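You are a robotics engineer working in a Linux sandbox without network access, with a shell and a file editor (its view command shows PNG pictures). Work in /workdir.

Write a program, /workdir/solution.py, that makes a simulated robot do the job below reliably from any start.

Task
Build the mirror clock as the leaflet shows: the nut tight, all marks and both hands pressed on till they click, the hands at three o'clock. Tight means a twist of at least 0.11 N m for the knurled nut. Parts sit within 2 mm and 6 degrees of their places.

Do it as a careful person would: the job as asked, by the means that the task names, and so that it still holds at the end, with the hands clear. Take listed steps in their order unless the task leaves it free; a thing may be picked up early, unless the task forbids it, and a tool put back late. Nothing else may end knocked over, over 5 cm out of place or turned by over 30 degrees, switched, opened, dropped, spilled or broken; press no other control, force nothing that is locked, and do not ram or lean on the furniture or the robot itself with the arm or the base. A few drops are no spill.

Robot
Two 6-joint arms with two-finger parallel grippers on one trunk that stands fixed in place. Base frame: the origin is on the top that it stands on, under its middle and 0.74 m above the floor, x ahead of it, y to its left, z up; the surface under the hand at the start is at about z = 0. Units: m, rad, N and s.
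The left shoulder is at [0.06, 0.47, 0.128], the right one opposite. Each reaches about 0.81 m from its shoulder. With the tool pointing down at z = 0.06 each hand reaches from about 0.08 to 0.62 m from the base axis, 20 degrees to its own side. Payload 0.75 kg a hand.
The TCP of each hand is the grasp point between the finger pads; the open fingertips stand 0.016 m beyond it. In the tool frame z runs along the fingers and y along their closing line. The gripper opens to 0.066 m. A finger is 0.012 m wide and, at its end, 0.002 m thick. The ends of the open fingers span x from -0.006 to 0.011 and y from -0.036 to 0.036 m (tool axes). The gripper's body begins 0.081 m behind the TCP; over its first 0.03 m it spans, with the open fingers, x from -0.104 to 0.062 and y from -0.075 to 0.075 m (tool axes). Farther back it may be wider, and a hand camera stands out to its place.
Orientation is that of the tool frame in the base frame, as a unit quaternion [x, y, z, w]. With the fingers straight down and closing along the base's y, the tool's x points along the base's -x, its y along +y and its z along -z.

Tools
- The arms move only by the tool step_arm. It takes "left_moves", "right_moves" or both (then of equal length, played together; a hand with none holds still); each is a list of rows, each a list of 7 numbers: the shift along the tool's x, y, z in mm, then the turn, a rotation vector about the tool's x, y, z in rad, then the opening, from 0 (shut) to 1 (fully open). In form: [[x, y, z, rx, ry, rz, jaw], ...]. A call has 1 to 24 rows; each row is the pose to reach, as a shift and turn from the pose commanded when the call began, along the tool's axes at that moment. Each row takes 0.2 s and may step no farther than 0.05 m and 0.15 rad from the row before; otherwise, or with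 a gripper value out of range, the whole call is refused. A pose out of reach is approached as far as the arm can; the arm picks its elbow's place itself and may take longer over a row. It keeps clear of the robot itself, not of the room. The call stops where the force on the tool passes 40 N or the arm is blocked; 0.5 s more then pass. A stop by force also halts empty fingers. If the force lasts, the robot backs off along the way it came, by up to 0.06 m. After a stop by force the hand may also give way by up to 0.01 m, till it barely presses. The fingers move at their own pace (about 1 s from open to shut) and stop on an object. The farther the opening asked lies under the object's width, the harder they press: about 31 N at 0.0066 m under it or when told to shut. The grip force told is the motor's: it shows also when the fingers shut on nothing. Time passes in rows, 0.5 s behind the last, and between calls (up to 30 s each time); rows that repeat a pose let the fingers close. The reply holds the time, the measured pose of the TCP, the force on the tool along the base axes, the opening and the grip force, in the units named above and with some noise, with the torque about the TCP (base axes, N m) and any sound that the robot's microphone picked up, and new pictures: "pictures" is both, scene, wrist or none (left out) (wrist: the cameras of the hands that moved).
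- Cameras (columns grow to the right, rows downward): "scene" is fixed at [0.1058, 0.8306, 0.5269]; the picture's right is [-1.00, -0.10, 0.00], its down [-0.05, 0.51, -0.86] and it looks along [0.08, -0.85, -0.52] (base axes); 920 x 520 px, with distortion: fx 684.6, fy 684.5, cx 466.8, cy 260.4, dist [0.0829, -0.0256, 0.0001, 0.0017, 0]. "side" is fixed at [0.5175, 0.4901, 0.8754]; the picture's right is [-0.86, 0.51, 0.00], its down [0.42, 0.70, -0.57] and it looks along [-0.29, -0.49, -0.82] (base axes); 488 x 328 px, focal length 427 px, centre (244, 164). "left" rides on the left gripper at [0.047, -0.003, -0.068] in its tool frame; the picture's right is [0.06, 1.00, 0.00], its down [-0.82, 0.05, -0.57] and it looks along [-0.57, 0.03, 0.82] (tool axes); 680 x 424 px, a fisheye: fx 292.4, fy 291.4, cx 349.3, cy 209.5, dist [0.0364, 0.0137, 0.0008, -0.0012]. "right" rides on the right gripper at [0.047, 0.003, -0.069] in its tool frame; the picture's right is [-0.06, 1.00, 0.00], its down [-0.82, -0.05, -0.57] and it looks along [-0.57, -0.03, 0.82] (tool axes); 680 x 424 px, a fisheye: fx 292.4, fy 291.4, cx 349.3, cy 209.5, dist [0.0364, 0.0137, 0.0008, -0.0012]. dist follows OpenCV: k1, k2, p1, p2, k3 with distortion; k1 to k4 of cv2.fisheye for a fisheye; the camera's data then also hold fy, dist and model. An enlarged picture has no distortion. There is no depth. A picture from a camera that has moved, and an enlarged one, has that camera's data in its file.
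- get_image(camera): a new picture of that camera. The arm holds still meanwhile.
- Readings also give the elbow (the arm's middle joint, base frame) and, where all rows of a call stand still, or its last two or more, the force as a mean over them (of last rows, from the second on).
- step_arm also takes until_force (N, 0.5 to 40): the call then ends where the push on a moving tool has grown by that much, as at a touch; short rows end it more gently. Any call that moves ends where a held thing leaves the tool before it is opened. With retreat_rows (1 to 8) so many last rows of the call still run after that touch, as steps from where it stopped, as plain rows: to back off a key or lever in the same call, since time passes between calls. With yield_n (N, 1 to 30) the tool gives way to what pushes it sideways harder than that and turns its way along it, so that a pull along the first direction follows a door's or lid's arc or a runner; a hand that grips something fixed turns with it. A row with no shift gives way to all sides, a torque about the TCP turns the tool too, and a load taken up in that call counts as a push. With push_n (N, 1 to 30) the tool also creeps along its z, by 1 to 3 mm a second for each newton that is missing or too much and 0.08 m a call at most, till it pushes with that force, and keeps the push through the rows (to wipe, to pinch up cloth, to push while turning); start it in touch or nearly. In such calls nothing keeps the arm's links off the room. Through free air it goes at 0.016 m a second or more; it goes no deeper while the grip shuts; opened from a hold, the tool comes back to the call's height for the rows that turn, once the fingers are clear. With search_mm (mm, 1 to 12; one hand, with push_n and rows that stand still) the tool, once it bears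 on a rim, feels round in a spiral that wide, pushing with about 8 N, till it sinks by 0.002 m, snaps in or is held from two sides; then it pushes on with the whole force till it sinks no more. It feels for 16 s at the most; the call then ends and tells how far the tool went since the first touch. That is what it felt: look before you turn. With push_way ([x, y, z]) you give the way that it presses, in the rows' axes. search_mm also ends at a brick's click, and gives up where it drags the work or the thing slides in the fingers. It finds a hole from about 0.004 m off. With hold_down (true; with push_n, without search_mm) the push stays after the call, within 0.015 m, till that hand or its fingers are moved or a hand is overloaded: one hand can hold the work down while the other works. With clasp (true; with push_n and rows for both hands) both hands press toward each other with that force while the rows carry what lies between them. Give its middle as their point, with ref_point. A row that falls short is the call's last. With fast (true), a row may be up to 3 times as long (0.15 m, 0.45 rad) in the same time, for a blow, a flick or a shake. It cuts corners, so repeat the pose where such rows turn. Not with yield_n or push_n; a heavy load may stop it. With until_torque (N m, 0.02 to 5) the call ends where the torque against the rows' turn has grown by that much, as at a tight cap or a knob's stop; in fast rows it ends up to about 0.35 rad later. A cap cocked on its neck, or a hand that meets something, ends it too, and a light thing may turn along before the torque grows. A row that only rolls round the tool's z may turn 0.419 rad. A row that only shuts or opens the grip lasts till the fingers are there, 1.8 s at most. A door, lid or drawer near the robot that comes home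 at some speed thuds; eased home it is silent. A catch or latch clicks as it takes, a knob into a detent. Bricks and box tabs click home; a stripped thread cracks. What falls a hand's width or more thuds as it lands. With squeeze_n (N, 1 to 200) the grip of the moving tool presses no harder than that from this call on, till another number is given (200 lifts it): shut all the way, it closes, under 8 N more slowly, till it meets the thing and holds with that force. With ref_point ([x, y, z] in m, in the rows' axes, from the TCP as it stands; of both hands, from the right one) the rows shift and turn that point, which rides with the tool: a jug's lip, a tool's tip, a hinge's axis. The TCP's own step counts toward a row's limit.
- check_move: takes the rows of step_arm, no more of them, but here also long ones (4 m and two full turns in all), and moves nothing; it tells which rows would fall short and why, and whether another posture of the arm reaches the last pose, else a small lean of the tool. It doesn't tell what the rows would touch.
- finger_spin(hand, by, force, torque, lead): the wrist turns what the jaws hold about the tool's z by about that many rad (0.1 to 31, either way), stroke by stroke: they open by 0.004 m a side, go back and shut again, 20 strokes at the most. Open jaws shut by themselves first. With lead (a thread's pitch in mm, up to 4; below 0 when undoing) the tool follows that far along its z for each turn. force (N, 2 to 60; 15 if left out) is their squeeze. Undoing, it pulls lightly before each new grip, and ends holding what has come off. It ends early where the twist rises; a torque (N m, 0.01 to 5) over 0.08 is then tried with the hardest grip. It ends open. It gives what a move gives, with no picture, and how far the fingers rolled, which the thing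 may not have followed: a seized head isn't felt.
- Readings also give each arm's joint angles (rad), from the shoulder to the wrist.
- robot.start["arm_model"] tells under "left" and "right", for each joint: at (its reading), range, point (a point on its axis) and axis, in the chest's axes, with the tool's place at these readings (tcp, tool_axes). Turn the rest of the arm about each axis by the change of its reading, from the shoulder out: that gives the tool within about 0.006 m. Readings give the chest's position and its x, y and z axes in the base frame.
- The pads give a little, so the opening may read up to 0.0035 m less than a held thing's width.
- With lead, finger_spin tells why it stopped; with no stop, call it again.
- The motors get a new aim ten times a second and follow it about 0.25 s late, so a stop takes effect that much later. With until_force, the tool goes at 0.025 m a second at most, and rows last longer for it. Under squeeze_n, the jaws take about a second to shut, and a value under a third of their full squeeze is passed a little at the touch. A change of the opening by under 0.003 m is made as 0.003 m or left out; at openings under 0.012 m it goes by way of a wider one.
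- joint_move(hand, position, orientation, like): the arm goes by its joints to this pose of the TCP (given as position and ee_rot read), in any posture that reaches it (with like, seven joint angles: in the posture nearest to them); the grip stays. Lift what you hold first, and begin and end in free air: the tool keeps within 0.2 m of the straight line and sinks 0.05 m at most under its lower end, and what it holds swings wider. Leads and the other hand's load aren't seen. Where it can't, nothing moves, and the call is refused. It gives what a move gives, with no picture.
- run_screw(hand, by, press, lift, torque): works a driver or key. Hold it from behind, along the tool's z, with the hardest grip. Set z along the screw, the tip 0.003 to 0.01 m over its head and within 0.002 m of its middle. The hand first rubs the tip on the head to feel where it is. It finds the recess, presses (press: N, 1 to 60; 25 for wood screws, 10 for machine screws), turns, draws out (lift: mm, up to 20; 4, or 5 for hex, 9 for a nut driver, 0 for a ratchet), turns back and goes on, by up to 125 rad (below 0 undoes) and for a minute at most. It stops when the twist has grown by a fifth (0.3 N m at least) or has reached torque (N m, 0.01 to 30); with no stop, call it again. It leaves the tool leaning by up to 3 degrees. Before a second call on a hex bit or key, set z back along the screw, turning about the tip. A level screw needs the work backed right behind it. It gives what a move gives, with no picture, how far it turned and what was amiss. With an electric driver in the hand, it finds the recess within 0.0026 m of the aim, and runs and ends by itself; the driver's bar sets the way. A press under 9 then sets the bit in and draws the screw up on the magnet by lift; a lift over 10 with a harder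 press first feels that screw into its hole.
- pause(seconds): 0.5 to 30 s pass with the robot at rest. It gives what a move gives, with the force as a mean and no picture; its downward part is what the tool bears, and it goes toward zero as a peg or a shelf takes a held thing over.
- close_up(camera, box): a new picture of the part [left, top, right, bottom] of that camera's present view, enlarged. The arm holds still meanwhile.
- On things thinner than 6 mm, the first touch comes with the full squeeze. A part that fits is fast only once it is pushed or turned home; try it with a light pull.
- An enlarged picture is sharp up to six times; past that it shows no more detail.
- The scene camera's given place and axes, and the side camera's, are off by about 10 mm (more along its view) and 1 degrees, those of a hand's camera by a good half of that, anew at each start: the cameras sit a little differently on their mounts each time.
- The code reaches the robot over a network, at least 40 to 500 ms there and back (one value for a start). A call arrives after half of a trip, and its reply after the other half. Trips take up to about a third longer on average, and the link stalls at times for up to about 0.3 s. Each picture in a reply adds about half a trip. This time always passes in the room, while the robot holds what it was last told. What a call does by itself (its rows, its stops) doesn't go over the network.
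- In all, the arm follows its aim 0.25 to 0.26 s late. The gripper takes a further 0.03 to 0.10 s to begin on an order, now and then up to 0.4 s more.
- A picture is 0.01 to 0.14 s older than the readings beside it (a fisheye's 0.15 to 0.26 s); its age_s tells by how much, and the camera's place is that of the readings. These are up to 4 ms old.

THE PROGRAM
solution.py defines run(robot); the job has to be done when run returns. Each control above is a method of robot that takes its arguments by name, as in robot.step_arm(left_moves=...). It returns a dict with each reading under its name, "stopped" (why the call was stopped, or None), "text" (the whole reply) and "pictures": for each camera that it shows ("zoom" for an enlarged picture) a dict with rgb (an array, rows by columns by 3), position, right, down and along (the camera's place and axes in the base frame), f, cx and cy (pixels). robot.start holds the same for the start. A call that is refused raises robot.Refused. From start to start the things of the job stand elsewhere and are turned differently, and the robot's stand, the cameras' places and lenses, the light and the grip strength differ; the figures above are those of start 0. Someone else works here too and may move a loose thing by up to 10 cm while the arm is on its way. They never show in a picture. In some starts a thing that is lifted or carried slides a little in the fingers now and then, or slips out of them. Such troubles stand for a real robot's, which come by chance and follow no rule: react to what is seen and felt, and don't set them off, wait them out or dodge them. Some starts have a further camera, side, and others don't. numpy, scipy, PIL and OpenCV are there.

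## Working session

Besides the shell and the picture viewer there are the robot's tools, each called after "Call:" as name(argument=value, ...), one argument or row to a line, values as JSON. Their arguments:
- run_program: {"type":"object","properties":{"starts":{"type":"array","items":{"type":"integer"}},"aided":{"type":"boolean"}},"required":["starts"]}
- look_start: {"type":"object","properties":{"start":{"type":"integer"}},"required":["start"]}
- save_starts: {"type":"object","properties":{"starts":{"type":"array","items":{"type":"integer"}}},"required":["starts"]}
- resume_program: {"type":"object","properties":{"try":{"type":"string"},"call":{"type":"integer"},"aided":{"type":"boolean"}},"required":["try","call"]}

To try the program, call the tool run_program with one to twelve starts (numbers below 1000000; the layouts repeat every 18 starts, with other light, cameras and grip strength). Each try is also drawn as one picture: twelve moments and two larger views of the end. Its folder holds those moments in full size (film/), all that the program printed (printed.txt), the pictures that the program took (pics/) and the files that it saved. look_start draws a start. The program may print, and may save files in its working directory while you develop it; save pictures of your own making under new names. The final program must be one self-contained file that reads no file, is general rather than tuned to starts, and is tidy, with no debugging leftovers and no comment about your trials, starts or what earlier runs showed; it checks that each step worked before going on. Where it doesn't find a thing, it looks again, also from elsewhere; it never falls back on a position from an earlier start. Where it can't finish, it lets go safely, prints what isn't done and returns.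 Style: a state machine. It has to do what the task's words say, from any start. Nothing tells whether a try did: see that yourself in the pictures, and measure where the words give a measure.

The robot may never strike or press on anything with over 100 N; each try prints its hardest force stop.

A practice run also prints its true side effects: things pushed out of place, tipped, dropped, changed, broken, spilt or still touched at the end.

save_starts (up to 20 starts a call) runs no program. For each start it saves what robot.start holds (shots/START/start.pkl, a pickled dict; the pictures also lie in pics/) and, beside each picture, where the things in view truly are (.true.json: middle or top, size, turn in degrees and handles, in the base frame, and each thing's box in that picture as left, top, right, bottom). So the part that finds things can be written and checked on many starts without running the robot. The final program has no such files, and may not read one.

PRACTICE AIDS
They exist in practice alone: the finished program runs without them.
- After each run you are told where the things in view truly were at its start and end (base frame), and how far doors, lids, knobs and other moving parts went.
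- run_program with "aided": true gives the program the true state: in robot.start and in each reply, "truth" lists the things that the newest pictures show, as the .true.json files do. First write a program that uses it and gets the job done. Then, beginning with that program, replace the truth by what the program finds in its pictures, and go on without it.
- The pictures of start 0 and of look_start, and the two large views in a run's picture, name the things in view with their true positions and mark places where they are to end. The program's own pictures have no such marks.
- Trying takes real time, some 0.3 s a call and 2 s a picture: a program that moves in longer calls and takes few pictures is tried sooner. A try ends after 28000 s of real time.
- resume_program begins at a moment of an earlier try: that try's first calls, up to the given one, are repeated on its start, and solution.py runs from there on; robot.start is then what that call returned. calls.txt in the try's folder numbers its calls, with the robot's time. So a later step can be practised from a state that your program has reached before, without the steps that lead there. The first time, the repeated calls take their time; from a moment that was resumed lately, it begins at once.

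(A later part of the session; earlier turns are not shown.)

Call:
run_program(
  starts=[22,23,24,25,26,27,28,29,30,31,32,34],
)

```text
start 22: the program ran to its end; ended at 227 s after 142 calls; force stops 0; side effects: none; picture: runs/018_start22/film.png
truly, at the start (base frame, m): centre rosette middle [0.403, 0.262, 0.013], turned 17.0 degrees; yellow round mark middle [0.272, -0.292, 0.016], turned -73.0 degrees; green round mark middle [0.274, -0.352, 0.016], turned -56.0 degrees; red diamond mark middle [0.32, -0.232, 0.016], turned -39.0 degrees; green round mark middle [0.246, -0.235, 0.016], turned -163.0 degrees; yellow round mark middle [0.202, -0.351, 0.016], turned -22.0 degrees; red diamond mark middle [0.154, -0.277, 0.01], turned 100.0 degrees; yellow round mark middle [0.272, 0.112, 0.016], turned 29.0 degrees; green round mark middle [0.262, 0.215, 0.016], turned -163.0 degrees; red diamond mark middle [0.277, 0.289, 0.013], turned 74.0 degrees; green round mark middle [0.185, 0.239, 0.016], turned -43.0 degrees; yellow round mark middle [0.06, 0.162, 0.008], turned 127.0 degrees; red diamond mark middle [0.057, 0.071, 0.008], turned -61.0 degrees; knurled nut middle [0.381, -0.365, 0.013], turned -31.0 degrees; hour hand middle [0.404, 0.153, 0.013], turned 29.0 degrees; minute hand middle [0.415, -0.286, 0.015], turned -164.0 degrees
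truly, at the end (base frame, m): centre rosette middle [0.403, 0.262, 0.013], turned 17.0 degrees; yellow round mark middle [0.272, -0.292, 0.016], turned -73.0 degrees; green round mark middle [0.274, -0.352, 0.016], turned -56.0 degrees; red diamond mark middle [0.32, -0.232, 0.016], turned -39.0 degrees; green round mark middle [0.246, -0.235, 0.016], turned -163.0 degrees; yellow round mark middle [0.202, -0.351, 0.016], turned -22.0 degrees; red diamond mark middle [0.154, -0.277, 0.01], turned 100.0 degrees; yellow round mark middle [0.272, 0.112, 0.016], turned 29.0 degrees; green round mark middle [0.262, 0.215, 0.016], turned -163.0 degrees; red diamond mark middle [0.277, 0.289, 0.013], turned 74.0 degrees; green round mark middle [0.185, 0.239, 0.016], turned -43.0 degrees; yellow round mark middle [0.06, 0.162, 0.008], turned 127.0 degrees; red diamond mark middle [0.057, 0.071, 0.008], turned -61.0 degrees; knurled nut middle [0.381, -0.365, 0.012], turned -31.0 degrees; hour hand middle [0.307, -0.083, 0.062], turned -90.0 degrees; minute hand middle [0.339, -0.076, 0.073], turned -118.0 degrees
Not done: the minute hand is locked 29 degrees off
t227 calls 142 pics 42

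start 23: the program ran to its end; ended at 463 s after 289 calls; force stops 0; side effects: none; picture: runs/018_start23/film.png
truly, at the start (base frame, m): centre rosette middle [0.352, 0.383, 0.012], turned -26.0 degrees; yellow round mark middle [0.272, -0.192, 0.016], turned -73.0 degrees; green round mark middle [0.271, -0.244, 0.016], turned -137.0 degrees; red diamond mark middle [0.339, -0.174, 0.016], turned -97.0 degrees; green round mark middle [0.196, -0.13, 0.016], turned 65.0 degrees; yellow round mark middle [0.205, -0.286, 0.016], turned 0.0 degrees; red diamond mark middle [0.215, -0.19, 0.016], turned 12.0 degrees; yellow round mark middle [0.284, 0.189, 0.016], turned -7.0 degrees; green round mark middle [0.29, 0.253, 0.016], turned 34.0 degrees; red diamond mark middle [0.28, 0.334, 0.016], turned -4.0 degrees; green round mark middle [0.165, 0.358, 0.012], turned -150.0 degrees; yellow round mark middle [0.121, 0.293, 0.008], turned -74.0 degrees; red diamond mark middle [0.164, 0.21, 0.011], turned -48.0 degrees; knurled nut middle [0.32, -0.308, 0.009], turned 164.0 degrees; hour hand middle [0.385, 0.239, 0.013], turned 89.0 degrees; minute hand middle [0.415, -0.163, 0.015], turned -161.0 degrees
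truly, at the end (base frame, m): centre rosette middle [0.352, 0.384, 0.012], turned -26.0 degrees; yellow round mark middle [0.272, -0.192, 0.016], turned -73.0 degrees; green round mark middle [0.271, -0.244, 0.016], turned -137.0 degrees; red diamond mark middle [0.339, -0.174, 0.016], turned -97.0 degrees; green round mark middle [0.196, -0.13, 0.016], turned 65.0 degrees; yellow round mark middle [0.205, -0.286, 0.016], turned 0.0 degrees; red diamond mark middle [0.215, -0.19, 0.016], turned 12.0 degrees; yellow round mark middle [0.284, 0.189, 0.016], turned -7.0 degrees; green round mark middle [0.29, 0.253, 0.016], turned 34.0 degrees; red diamond mark middle [0.28, 0.334, 0.016], turned -4.0 degrees; green round mark middle [0.165, 0.358, 0.012], turned -150.0 degrees; yellow round mark middle [0.121, 0.293, 0.008], turned -74.0 degrees; red diamond mark middle [0.164, 0.21, 0.011], turned -48.0 degrees; knurled nut middle [0.32, -0.307, 0.009], turned 165.0 degrees; hour hand middle [0.307, 0.018, 0.062], turned -90.0 degrees; minute hand middle [0.343, 0.043, 0.073], turned -89.0 degrees
The clock is built.
t463 calls 289 pics 84

start 24: the program ran to its end; ended at 210 s after 149 calls; force stops 0; side effects: none; picture: runs/018_start24/film.png
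truly, at the start (base frame, m): centre rosette middle [0.368, 0.317, 0.005], turned -2.0 degrees; yellow round mark middle [0.272, -0.292, 0.016], turned -73.0 degrees; green round mark middle [0.29, -0.343, 0.016], turned 90.0 degrees; red diamond mark middle [0.335, -0.262, 0.016], turned -24.0 degrees; green round mark middle [0.193, -0.239, 0.016], turned 61.0 degrees; yellow round mark middle [0.203, -0.372, 0.016], turned 21.0 degrees; red diamond mark middle [0.199, -0.314, 0.016], turned 66.0 degrees; yellow round mark middle [0.272, 0.112, 0.016], turned 29.0 degrees; green round mark middle [0.27, 0.17, 0.016], turned 46.0 degrees; red diamond mark middle [0.27, 0.23, 0.016], turned 63.0 degrees; green round mark middle [0.186, 0.342, 0.008], turned 118.0 degrees; yellow round mark middle [0.041, 0.123, 0.008], turned 36.0 degrees; red diamond mark middle [0.204, 0.149, 0.016], turned 91.0 degrees; knurled nut middle [0.335, -0.33, 0.013], turned -90.0 degrees; hour hand middle [0.378, 0.137, 0.013], turned 6.0 degrees; minute hand middle [0.41, -0.257, 0.015], turned 126.0 degrees
truly, at the end (base frame, m): centre rosette middle [0.368, 0.317, 0.005], turned -2.0 degrees; yellow round mark middle [0.272, -0.292, 0.016], turned -73.0 degrees; green round mark middle [0.29, -0.343, 0.016], turned 90.0 degrees; red diamond mark middle [0.335, -0.262, 0.016], turned -24.0 degrees; green round mark middle [0.193, -0.239, 0.016], turned 61.0 degrees; yellow round mark middle [0.203, -0.372, 0.016], turned 21.0 degrees; red diamond mark middle [0.199, -0.314, 0.016], turned 66.0 degrees; yellow round mark middle [0.272, 0.112, 0.016], turned 29.0 degrees; green round mark middle [0.27, 0.17, 0.016], turned 46.0 degrees; red diamond mark middle [0.27, 0.23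, 0.016], turned 63.0 degrees; green round mark middle [0.186, 0.342, 0.008], turned 118.0 degrees; yellow round mark middle [0.041, 0.123, 0.008], turned 36.0 degrees; red diamond mark middle [0.204, 0.149, 0.016], turned 91.0 degrees; knurled nut middle [0.335, -0.33, 0.012], turned -90.0 degrees; hour hand middle [0.306, -0.08, 0.062], turned -90.0 degrees; minute hand middle [0.342, -0.057, 0.073], turned -92.0 degrees
The clock is built.
t210 calls 149 pics 38

start 25: the program ran to its end; ended at 182 s after 131 calls; force stops 0; side effects: none; picture: runs/018_start25/film.png
truly, at the start (base frame, m): centre rosette middle [0.324, 0.349, 0.01], turned 21.0 degrees; yellow round mark middle [0.234, -0.254, 0.016], turned 22.0 degrees; green round mark middle [0.224, -0.302, 0.016], turned -56.0 degrees; red diamond mark middle [0.288, -0.185, 0.016], turned -97.0 degrees; green round mark middle [0.155, -0.213, 0.016], turned 20.0 degrees; yellow round mark middle [0.128, -0.359, 0.012], turned -100.0 degrees; red diamond mark middle [0.12, -0.261, 0.014], turned 96.0 degrees; yellow round mark middle [0.222, 0.162, 0.016], turned 29.0 degrees; green round mark middle [0.204, 0.213, 0.016], turned 71.0 degrees; red diamond mark middle [0.191, 0.317, 0.016], turned -87.0 degrees; green round mark middle [0.156, 0.243, 0.016], turned 133.0 degrees; yellow round mark middle [0.015, 0.129, 0.008], turned 120.0 degrees; red diamond mark middle [0.133, 0.16, 0.016], turned -170.0 degrees; knurled nut middle [0.313, -0.312, 0.013], turned -155.0 degrees; hour hand middle [0.3, 0.18, 0.013], turned -41.0 degrees; minute hand middle [0.388, -0.212, 0.015], turned -135.0 degrees
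truly, at the end (base frame, m): centre rosette middle [0.324, 0.349, 0.01], turned 21.0 degrees; yellow round mark middle [0.234, -0.254, 0.016], turned 22.0 degrees; green round mark middle [0.224, -0.302, 0.016], turned -56.0 degrees; red diamond mark middle [0.288, -0.185, 0.016], turned -97.0 degrees; green round mark middle [0.155, -0.213, 0.016], turned 20.0 degrees; yellow round mark middle [0.128, -0.359, 0.012], turned -100.0 degrees; red diamond mark middle [0.12, -0.261, 0.014], turned 97.0 degrees; yellow round mark middle [0.222, 0.162, 0.016], turned 29.0 degrees; green round mark middle [0.204, 0.213, 0.016], turned 70.0 degrees; red diamond mark middle [0.191, 0.317, 0.016], turned -87.0 degrees; green round mark middle [0.156, 0.243, 0.016], turned 133.0 degrees; yellow round mark middle [0.015, 0.129, 0.008], turned 120.0 degrees; red diamond mark middle [0.133, 0.16, 0.016], turned -169.0 degrees; knurled nut middle [0.313, -0.312, 0.013], turned -155.0 degrees; hour hand middle [0.245, -0.031, 0.062], turned -122.0 degrees; minute hand middle [0.294, -0.011, 0.073], turned -90.0 degrees
Not done: the hour hand is locked 32 degrees off
t182 calls 131 pics 38

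start 26: the program ran to its end; ended at 299 s after 199 calls; force stops 0; side effects: none; picture: runs/018_start26/film.png
truly, at the start (base frame, m): centre rosette middle [0.431, 0.294, 0.013], turned -27.0 degrees; yellow round mark middle [0.272, -0.192, 0.016], turned -73.0 degrees; green round mark middle [0.231, -0.281, 0.016], turned 12.0 degrees; red diamond mark middle [0.343, -0.122, 0.016], turned -179.0 degrees; green round mark middle [0.19, -0.106, 0.016], turned -157.0 degrees; yellow round mark middle [0.165, -0.303, 0.012], turned 156.0 degrees; red diamond mark middle [0.163, -0.151, 0.012], turned 29.0 degrees; yellow round mark middle [0.272, 0.187, 0.016], turned 98.0 degrees; green round mark middle [0.267, 0.291, 0.016], turned -32.0 degrees; red diamond mark middle [0.276, 0.359, 0.016], turned -77.0 degrees; green round mark middle [0.156, 0.375, 0.011], turned -87.0 degrees; yellow round mark middle [0.2, 0.293, 0.016], turned -13.0 degrees; red diamond mark middle [0.065, 0.154, 0.008], turned 163.0 degrees; knurled nut middle [0.313, -0.256, 0.013], turned 106.0 degrees; hour hand middle [0.335, 0.225, 0.013], turned -1.0 degrees; minute hand middle [0.389, -0.141, 0.015], turned -1.0 degrees
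truly, at the end (base frame, m): centre rosette middle [0.431, 0.294, 0.013], turned -27.0 degrees; yellow round mark middle [0.272, -0.192, 0.016], turned -73.0 degrees; green round mark middle [0.231, -0.281, 0.016], turned 12.0 degrees; red diamond mark middle [0.343, -0.122, 0.016], turned -179.0 degrees; green round mark middle [0.19, -0.106, 0.016], turned -157.0 degrees; yellow round mark middle [0.165, -0.303, 0.012], turned 156.0 degrees; red diamond mark middle [0.163, -0.151, 0.012], turned 29.0 degrees; yellow round mark middle [0.272, 0.187, 0.016], turned 98.0 degrees; green round mark middle [0.267, 0.291, 0.016], turned -32.0 degrees; red diamond mark middle [0.276, 0.359, 0.016], turned -77.0 degrees; green round mark middle [0.156, 0.375, 0.011], turned -87.0 degrees; yellow round mark middle [0.2, 0.293, 0.016], turned -13.0 degrees; red diamond mark middle [0.065, 0.154, 0.008], turned 163.0 degrees; knurled nut middle [0.313, -0.256, 0.013], turned 106.0 degrees; hour hand middle [0.308, 0.016, 0.062], turned -90.0 degrees; minute hand middle [0.343, 0.03, 0.056], turned -103.0 degrees
kind.centre) if thing.pose is None else thing.pose, self.relief(thing)
                                                                                            ~~~~~~~~~~~^^^^^^^
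  File "solution.py", line 1459, in relief
    shapes += thing.shapes() if thing is not without else []
              ~~~~~~~~~~~~^^
  File "solution.py", line 1416, in shapes
    return [(self.outline, self.place[2] + 0.01)] if self.pose is None else solids(self.kinds[0], self.pose)
                                                                                   ~~~~~~~~~~^^^
IndexError: list index out of range

start 27: the program ran to its end; ended at 206 s after 139 calls; force stops 0; side effects: none; picture: runs/018_start27/film.png
truly, at the start (base frame, m): centre rosette middle [0.429, 0.35, 0.013], turned 175.0 degrees; yellow round mark middle [0.271, -0.178, 0.016], turned 83.0 degrees; green round mark middle [0.295, -0.293, 0.016], turned 138.0 degrees; red diamond mark middle [0.344, -0.136, 0.016], turned -83.0 degrees; green round mark middle [0.182, -0.107, 0.016], turned 85.0 degrees; yellow round mark middle [0.187, -0.266, 0.016], turned -119.0 degrees; red diamond mark middle [0.205, -0.177, 0.016], turned -14.0 degrees; yellow round mark middle [0.28, 0.217, 0.016], turned 83.0 degrees; green round mark middle [0.27, 0.27, 0.016], turned 46.0 degrees; red diamond mark middle [0.28, 0.37, 0.016], turned -132.0 degrees; green round mark middle [0.195, 0.421, 0.008], turned 166.0 degrees; yellow round mark middle [0.149, 0.277, 0.008], turned -122.0 degrees; red diamond mark middle [0.12, 0.152, 0.008], turned 176.0 degrees; knurled nut middle [0.325, -0.195, 0.013], turned 17.0 degrees; hour hand middle [0.344, 0.229, 0.013], turned 157.0 degrees; minute hand middle [0.396, -0.185, 0.015], turned -170.0 degrees
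truly, at the end (base frame, m): centre rosette middle [0.429, 0.35, 0.013], turned 175.0 degrees; yellow round mark middle [0.271, -0.178, 0.016], turned 83.0 degrees; green round mark middle [0.295, -0.293, 0.016], turned 138.0 degrees; red diamond mark middle [0.344, -0.136, 0.016], turned -83.0 degrees; green round mark middle [0.182, -0.107, 0.016], turned 85.0 degrees; yellow round mark middle [0.187, -0.266, 0.016], turned -119.0 degrees; red diamond mark middle [0.205, -0.177, 0.016], turned -14.0 degrees; yellow round mark middle [0.28, 0.217, 0.016], turned 83.0 degrees; green round mark middle [0.27, 0.27, 0.016], turned 46.0 degrees; red diamond mark middle [0.28, 0.37, 0.016], turned -132.0 degrees; green round mark middle [0.195, 0.421, 0.008], turned 166.0 degrees; yellow round mark middle [0.149, 0.277, 0.008], turned -122.0 degrees; red diamond mark middle [0.12, 0.152, 0.008], turned 176.0 degrees; knurled nut middle [0.325, -0.195, 0.012], turned 17.0 degrees; hour hand middle [0.306, 0.017, 0.062], turned -91.0 degrees; minute hand middle [0.342, 0.04, 0.073], turned -91.0 degrees
The clock is built.
t206 calls 139 pics 38

start 28: the program ran to its end; ended at 209 s after 132 calls; force stops 0; side effects: none; picture: runs/018_start28/film.png
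truly, at the start (base frame, m): centre rosette middle [0.311, 0.328, 0.013], turned 13.0 degrees; yellow round mark middle [0.222, -0.242, 0.016], turned -73.0 degrees; green round mark middle [0.218, -0.342, 0.016], turned 86.0 degrees; red diamond mark middle [0.28, -0.212, 0.016], turned -90.0 degrees; green round mark middle [0.156, -0.185, 0.016], turned 61.0 degrees; yellow round mark middle [0.126, -0.317, 0.016], turned -103.0 degrees; red diamond mark middle [0.165, -0.24, 0.016], turned 12.0 degrees; yellow round mark middle [0.222, 0.162, 0.016], turned 29.0 degrees; green round mark middle [0.22, 0.22, 0.016], turned 46.0 degrees; red diamond mark middle [0.189, 0.289, 0.016], turned 65.0 degrees; green round mark middle [0.136, 0.291, 0.016], turned -76.0 degrees; yellow round mark middle [0.021, 0.196, 0.008], turned 86.0 degrees; red diamond mark middle [0.064, 0.115, 0.008], turned -113.0 degrees; knurled nut middle [0.285, -0.28, 0.013], turned -90.0 degrees; hour hand middle [0.261, 0.162, 0.013], turned 87.0 degrees; minute hand middle [0.381, -0.241, 0.015], turned -168.0 degrees
truly, at the end (base frame, m): centre rosette middle [0.311, 0.328, 0.013], turned 13.0 degrees; yellow round mark middle [0.222, -0.242, 0.016], turned -73.0 degrees; green round mark middle [0.218, -0.342, 0.016], turned 86.0 degrees; red diamond mark middle [0.28, -0.212, 0.016], turned -90.0 degrees; green round mark middle [0.156, -0.185, 0.016], turned 61.0 degrees; yellow round mark middle [0.126, -0.317, 0.016], turned -103.0 degrees; red diamond mark middle [0.165, -0.24, 0.016], turned 12.0 degrees; yellow round mark middle [0.222, 0.162, 0.016], turned 29.0 degrees; green round mark middle [0.22, 0.22, 0.016], turned 46.0 degrees; red diamond mark middle [0.189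, 0.289, 0.016], turned 65.0 degrees; green round mark middle [0.136, 0.291, 0.016], turned -76.0 degrees; yellow round mark middle [0.021, 0.196, 0.008], turned 86.0 degrees; red diamond mark middle [0.064, 0.115, 0.008], turned -113.0 degrees; knurled nut middle [0.285, -0.28, 0.013], turned -90.0 degrees; hour hand middle [0.267, -0.032, 0.062], turned -66.0 degrees; minute hand middle [0.294, -0.01, 0.073], turned -90.0 degrees
Not done: the hour hand is locked 24 degrees off
t209 calls 132 pics 38

start 29: the program ran to its end; ended at 565 s after 363 calls; force stops 0; side effects: none; picture: runs/018_start29/film.png
truly, at the start (base frame, m): centre rosette middle [0.427, 0.195, 0.013], turned -176.0 degrees; yellow round mark middle [0.272, -0.342, 0.016], turned -73.0 degrees; green round mark middle [0.232, -0.467, 0.011], turned 177.0 degrees; red diamond mark middle [0.348, -0.274, 0.016], turned -6.0 degrees; green round mark middle [0.213, -0.27, 0.016], turned 97.0 degrees; yellow round mark middle [0.177, -0.466, 0.011], turned -173.0 degrees; red diamond mark middle [0.215, -0.34, 0.016], turned 12.0 degrees; yellow round mark middle [0.272, 0.062, 0.016], turned 29.0 degrees; green round mark middle [0.27, 0.12, 0.016], turned 46.0 degrees; red diamond mark middle [0.27, 0.18, 0.016], turned 63.0 degrees; green round mark middle [0.218, 0.205, 0.016], turned 152.0 degrees; yellow round mark middle [0.115, 0.109, 0.008], turned 101.0 degrees; red diamond mark middle [0.164, 0.095, 0.012], turned -160.0 degrees; knurled nut middle [0.333, -0.454, 0.011], turned -72.0 degrees; hour hand middle [0.325, 0.081, 0.013], turned 117.0 degrees; minute hand middle [0.396, -0.335, 0.015], turned -170.0 degrees
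truly, at the end (base frame, m): centre rosette middle [0.427, 0.195, 0.013], turned -176.0 degrees; yellow round mark middle [0.272, -0.342, 0.016], turned -73.0 degrees; green round mark middle [0.232, -0.467, 0.011], turned 177.0 degrees; red diamond mark middle [0.348, -0.274, 0.016], turned -6.0 degrees; green round mark middle [0.213, -0.27, 0.016], turned 97.0 degrees; yellow round mark middle [0.177, -0.466, 0.011], turned -173.0 degrees; red diamond mark middle [0.215, -0.34, 0.016], turned 12.0 degrees; yellow round mark middle [0.272, 0.062, 0.016], turned 29.0 degrees; green round mark middle [0.27, 0.12, 0.016], turned 46.0 degrees; red diamond mark middle [0.27, 0.18, 0.016], turned 63.0 degrees; green round mark middle [0.218, 0.205, 0.016], turned 152.0 degrees; yellow round mark middle [0.115, 0.109, 0.008], turned 101.0 degrees; red diamond mark middle [0.164, 0.095, 0.012], turned -160.0 degrees; knurled nut middle [0.333, -0.454, 0.011], turned -72.0 degrees; hour hand middle [0.308, -0.134, 0.062], turned -89.0 degrees; minute hand middle [0.341, -0.132, 0.053], turned 31.0 degrees
~~~^^^^^^^^^^^^^^^^^^^^^^^^^^^^^^^^^^^^^^^^^^^^^^^^^^^^^^^^^^^^^^^^^^^^^^^^^^^^^^^^^^^
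  File "solution.py", line 744, in go
    self.play(commands[1:], opening, **options)
    ~~~~~~~~~^^^^^^^^^^^^^^^^^^^^^^^^^^^^^^^^^^
  File "solution.py", line 674, in play
    self.take(self.robot.step_arm(**self.moves(part, self.opening), **options))
              ~~~~~~~~~~~~~~~~~~~^^^^^^^^^^^^^^^^^^^^^^^^^^^^^^^^^^^^^^^^^^^^^
  File "solution.py", line 2028, in call
    if s.t>LIMIT: raise RuntimeError('dev time limit')
                  ^^^^^^^^^^^^^^^^^^^^^^^^^^^^^^^^^^^^
RuntimeError: dev time limit

start 30: the program ran to its end; ended at 383 s after 212 calls; force stops 0; side effects: none; picture: runs/018_start30/film.png
truly, at the start (base frame, m): centre rosette middle [0.289, 0.242, 0.013], turned -156.0 degrees; yellow round mark middle [0.197, -0.231, 0.016], turned -20.0 degrees; green round mark middle [0.204, -0.302, 0.016], turned 37.0 degrees; red diamond mark middle [0.22, -0.182, 0.016], turned -39.0 degrees; green round mark middle [0.135, -0.162, 0.016], turned -161.0 degrees; yellow round mark middle [0.127, -0.332, 0.016], turned -167.0 degrees; red diamond mark middle [0.078, -0.273, 0.016], turned -139.0 degrees; yellow round mark middle [0.172, 0.162, 0.016], turned 29.0 degrees; green round mark middle [0.17, 0.22, 0.016], turned 46.0 degrees; red diamond mark middle [0.17, 0.28, 0.016], turned 63.0 degrees; green round mark middle [0.15, 0.329, 0.016], turned 48.0 degrees; yellow round mark middle [0.091, 0.235, 0.016], turned -153.0 degrees; red diamond mark middle [0.104, 0.169, 0.016], turned -18.0 degrees; knurled nut middle [0.245, -0.347, 0.013], turned -174.0 degrees; hour hand middle [0.292, 0.159, 0.013], turned 175.0 degrees; minute hand middle [0.294, -0.207, 0.015], turned 41.0 degrees
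truly, at the end (base frame, m): centre rosette middle [0.289, 0.242, 0.013], turned -156.0 degrees; yellow round mark middle [0.197, -0.231, 0.016], turned -20.0 degrees; green round mark middle [0.204, -0.302, 0.016], turned 37.0 degrees; red diamond mark middle [0.22, -0.182, 0.016], turned -39.0 degrees; green round mark middle [0.135, -0.162, 0.016], turned -161.0 degrees; yellow round mark middle [0.127, -0.332, 0.016], turned -167.0 degrees; red diamond mark middle [0.078, -0.273, 0.016], turned -139.0 degrees; yellow round mark middle [0.172, 0.162, 0.016], turned 29.0 degrees; green round mark middle [0.17, 0.22, 0.016], turned 46.0 degrees; red diamond mark middle [0.17, 0.28, 0.016], turned 63.0 degrees; green round mark middle [0.15, 0.329, 0.016], turned 48.0 degrees; yellow round mark middle [0.091, 0.235, 0.016], turned -153.0 degrees; red diamond mark middle [0.104, 0.169, 0.016], turned -18.0 degrees; knurled nut middle [0.245, -0.347, 0.013], turned -174.0 degrees; hour hand middle [0.208, -0.033, 0.062], turned -91.0 degrees; minute hand middle [0.237, 0.004, 0.042], turned 7.0 degrees
kind.centre) if thing.pose is None else thing.pose, self.relief(thing)
                                                                                            ~~~~~~~~~~~^^^^^^^
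  File "solution.py", line 1459, in relief
    shapes += thing.shapes() if thing is not without else []
              ~~~~~~~~~~~~^^
  File "solution.py", line 1416, in shapes
    return [(self.outline, self.place[2] + 0.01)] if self.pose is None else solids(self.kinds[0], self.pose)
                                                                                   ~~~~~~~~~~^^^
IndexError: list index out of range

start 31: the program ran to its end; ended at 563 s after 307 calls; force stops 0; side effects: none; picture: runs/018_start31/film.png
truly, at the start (base frame, m): centre rosette middle [0.421, 0.207, 0.013], turned 165.0 degrees; yellow round mark middle [0.271, -0.256, 0.016], turned -11.0 degrees; green round mark middle [0.283, -0.323, 0.016], turned -78.0 degrees; red diamond mark middle [0.341, -0.215, 0.016], turned 94.0 degrees; green round mark middle [0.218, -0.23, 0.016], turned -22.0 degrees; yellow round mark middle [0.232, -0.317, 0.016], turned -38.0 degrees; red diamond mark middle [0.167, -0.277, 0.013], turned 5.0 degrees; yellow round mark middle [0.272, 0.112, 0.016], turned 29.0 degrees; green round mark middle [0.252, 0.182, 0.016], turned -79.0 degrees; red diamond mark middle [0.275, 0.262, 0.016], turned 175.0 degrees; green round mark middle [0.211, 0.216, 0.016], turned -8.0 degrees; yellow round mark middle [0.086, 0.149, 0.008], turned -173.0 degrees; red diamond mark middle [0.158, 0.054, 0.008], turned -105.0 degrees; knurled nut middle [0.348, -0.293, 0.013], turned 54.0 degrees; hour hand middle [0.41, 0.12, 0.013], turned -42.0 degrees; minute hand middle [0.396, -0.285, 0.015], turned -170.0 degrees
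truly, at the end (base frame, m): centre rosette middle [0.421, 0.207, 0.013], turned 165.0 degrees; yellow round mark middle [0.271, -0.256, 0.016], turned -11.0 degrees; green round mark middle [0.283, -0.323, 0.016], turned -78.0 degrees; red diamond mark middle [0.341, -0.215, 0.016], turned 94.0 degrees; green round mark middle [0.218, -0.23, 0.016], turned -22.0 degrees; yellow round mark middle [0.232, -0.317, 0.016], turned -38.0 degrees; red diamond mark middle [0.167, -0.277, 0.013], turned 6.0 degrees; yellow round mark middle [0.272, 0.112, 0.016], turned 29.0 degrees; green round mark middle [0.252, 0.182, 0.016], turned -79.0 degrees; red diamond mark middle [0.275, 0.262, 0.016], turned 175.0 degrees; green round mark middle [0.211, 0.216, 0.016], turned -8.0 degrees; yellow round mark middle [0.086, 0.149, 0.008], turned -173.0 degrees; red diamond mark middle [0.158, 0.054, 0.008], turned -105.0 degrees; knurled nut middle [0.348, -0.293, 0.013], turned 54.0 degrees; hour hand middle [0.308, -0.082, 0.062], turned -91.0 degrees; minute hand middle [0.324, -0.11, 0.065], turned -141.0 degrees
 1695, in look
    blobs = at_thing(self.glance())
                     ~~~~~~~~~~~^^
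  File "solution.py", line 2059, in g
    try: r=f(*a,**k)
           ~^^^^^^^^
  File "solution.py", line 1555, in glance
    blobs = self.blobs(self.arm.photo())
                       ~~~~~~~~~~~~~~^^
  File "solution.py", line 699, in photo
    self.take(self.robot.pause(seconds=0.5))
              ~~~~~~~~~~~~~~~~^^^^^^^^^^^^^
  File "solution.py", line 2028, in call
    if s.t>LIMIT: raise RuntimeError('dev time limit')
                  ^^^^^^^^^^^^^^^^^^^^^^^^^^^^^^^^^^^^
RuntimeError: dev time limit

start 32: the program ran to its end; ended at 351 s after 254 calls; force stops 0; side effects: none; picture: runs/018_start32/film.png
truly, at the start (base frame, m): centre rosette middle [0.437, 0.287, 0.013], turned -27.0 degrees; yellow round mark middle [0.272, -0.192, 0.016], turned -73.0 degrees; green round mark middle [0.269, -0.279, 0.016], turned 116.0 degrees; red diamond mark middle [0.32, -0.132, 0.016], turned -39.0 degrees; green round mark middle [0.224, -0.118, 0.016], turned -105.0 degrees; yellow round mark middle [0.162, -0.266, 0.011], turned 90.0 degrees; red diamond mark middle [0.215, -0.19, 0.016], turned 12.0 degrees; yellow round mark middle [0.254, 0.227, 0.016], turned 161.0 degrees; green round mark middle [0.27, 0.27, 0.016], turned 46.0 degrees; red diamond mark middle [0.274, 0.379, 0.016], turned -125.0 degrees; green round mark middle [0.204, 0.444, 0.008], turned 9.0 degrees; yellow round mark middle [0.136, 0.219, 0.008], turned 27.0 degrees; red diamond mark middle [0.203, 0.199, 0.016], turned -100.0 degrees; knurled nut middle [0.355, -0.271, 0.013], turned 104.0 degrees; hour hand middle [0.358, 0.24, 0.013], turned 70.0 degrees; minute hand middle [0.422, -0.137, 0.015], turned 48.0 degrees
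truly, at the end (base frame, m): centre rosette middle [0.437, 0.287, 0.013], turned -27.0 degrees; yellow round mark middle [0.272, -0.192, 0.016], turned -73.0 degrees; green round mark middle [0.269, -0.279, 0.016], turned 116.0 degrees; red diamond mark middle [0.32, -0.132, 0.016], turned -39.0 degrees; green round mark middle [0.224, -0.118, 0.016], turned -105.0 degrees; yellow round mark middle [0.162, -0.266, 0.011], turned 90.0 degrees; red diamond mark middle [0.215, -0.19, 0.016], turned 12.0 degrees; yellow round mark middle [0.254, 0.227, 0.016], turned 161.0 degrees; green round mark middle [0.27, 0.27, 0.016], turned 46.0 degrees; red diamond mark middle [0.274, 0.379, 0.016], turned -125.0 degrees; green round mark middle [0.204, 0.444, 0.008], turned 9.0 degrees; yellow round mark middle [0.136, 0.219, 0.008], turned 27.0 degrees; red diamond mark middle [0.203, 0.199, 0.016], turned -100.0 degrees; knurled nut middle [0.355, -0.271, 0.012], turned 104.0 degrees; hour hand middle [0.308, 0.019, 0.062], turned -87.0 degrees; minute hand middle [0.342, 0.042, 0.073], turned -91.0 degrees
The clock is built.
t351 calls 254 pics 54

start 34: the program ran to its end; ended at 229 s after 160 calls; force stops 0; side effects: none; picture: runs/018_start34/film.png
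truly, at the start (base frame, m): centre rosette middle [0.399, 0.217, 0.013], turned 97.0 degrees; yellow round mark middle [0.22, -0.204, 0.016], turned 18.0 degrees; green round mark middle [0.192, -0.306, 0.016], turned -130.0 degrees; red diamond mark middle [0.286, -0.177, 0.016], turned 71.0 degrees; green round mark middle [0.163, -0.164, 0.016], turned 7.0 degrees; yellow round mark middle [0.145, -0.291, 0.016], turned 123.0 degrees; red diamond mark middle [0.132, -0.215, 0.016], turned 40.0 degrees; yellow round mark middle [0.222, 0.162, 0.016], turned 29.0 degrees; green round mark middle [0.22, 0.22, 0.016], turned 46.0 degrees; red diamond mark middle [0.185, 0.351, 0.01], turned 3.0 degrees; green round mark middle [0.054, 0.232, 0.008], turned 148.0 degrees; yellow round mark middle [0.162, 0.222, 0.016], turned 97.0 degrees; red diamond mark middle [0.042, 0.124, 0.008], turned 72.0 degrees; knurled nut middle [0.263, -0.257, 0.013], turned 14.0 degrees; hour hand middle [0.328, 0.198, 0.013], turned 99.0 degrees; minute hand middle [0.346, -0.235, 0.015], turned -170.0 degrees
truly, at the end (base frame, m): centre rosette middle [0.399, 0.217, 0.013], turned 97.0 degrees; yellow round mark middle [0.22, -0.204, 0.016], turned 18.0 degrees; green round mark middle [0.192, -0.306, 0.016], turned -130.0 degrees; red diamond mark middle [0.286, -0.177, 0.016], turned 71.0 degrees; green round mark middle [0.163, -0.164, 0.016], turned 7.0 degrees; yellow round mark middle [0.145, -0.291, 0.016], turned 123.0 degrees; red diamond mark middle [0.132, -0.215, 0.016], turned 40.0 degrees; yellow round mark middle [0.222, 0.162, 0.016], turned 29.0 degrees; green round mark middle [0.22, 0.22, 0.016], turned 46.0 degrees; red diamond mark middle [0.185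, 0.351, 0.01], turned 3.0 degrees; green round mark middle [0.054, 0.232, 0.008], turned 148.0 degrees; yellow round mark middle [0.162, 0.222, 0.016], turned 97.0 degrees; red diamond mark middle [0.042, 0.124, 0.008], turned 72.0 degrees; knurled nut middle [0.263, -0.257, 0.013], turned 14.0 degrees; hour hand middle [0.328, 0.198, 0.013], turned 99.0 degrees; minute hand middle [0.346, -0.235, 0.015], turned -170.0 degrees
Not done: hour hand, minute hand
t229 calls 160 pics 50
```

```bash
cd /workdir; ls; wc -l src/*.py
```

```text
__pycache__
bundle.py
bx.sh
c31.py
c31b.py
caplook.py
capsurv.py
cover.py
cover2.py
dev.py
devjob.py
devrobot.py
dfail.py
e1.py
e2.py
e3.py
e4.py
e5.py
ed.py
exp_arm.py
exp_base.py
lg.sh
meanface.py
mock.py
mont.py
my
o_all.py
o_centre.py
o_hands.py
o_marks.py
p_probe.py
pfit.py
pfit2.py
pfit3.py
pfit4.py
pics
rp.py
runs
shots
solution.py
src
st_ins.py
start0
t1.py
t10.py
t11.py
t12.py
t13.py
t14.py
t15.py
t16.py
t17.py
t18.py
t19.py
t2.py
t20.py
t21.py
t22.py
t23.py
t24.py
t25.py
t26.py
t27.py
t28.py
t29.py
t3.py
t30.py
t31.py
t32.py
t33.py
t34.py
t35.py
t36.py
t37.py
t38.py
t4.py
t5.py
t6.py
t7.py
t8.py
t9.py
tdial2.py
thand.py
tlook.py
tmount.py
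tplan.py
tr.sh
v_tmp.py
x_hands.py
xbase.py
   202 src/a_geometry.py
   182 src/b_dial.py
    91 src/c_chain.py
   101 src/d_calibration.py
   237 src/e_arm.py
   344 src/f_parts.py
   208 src/g_plan.py
   641 src/h_job.py
  2006 total
```

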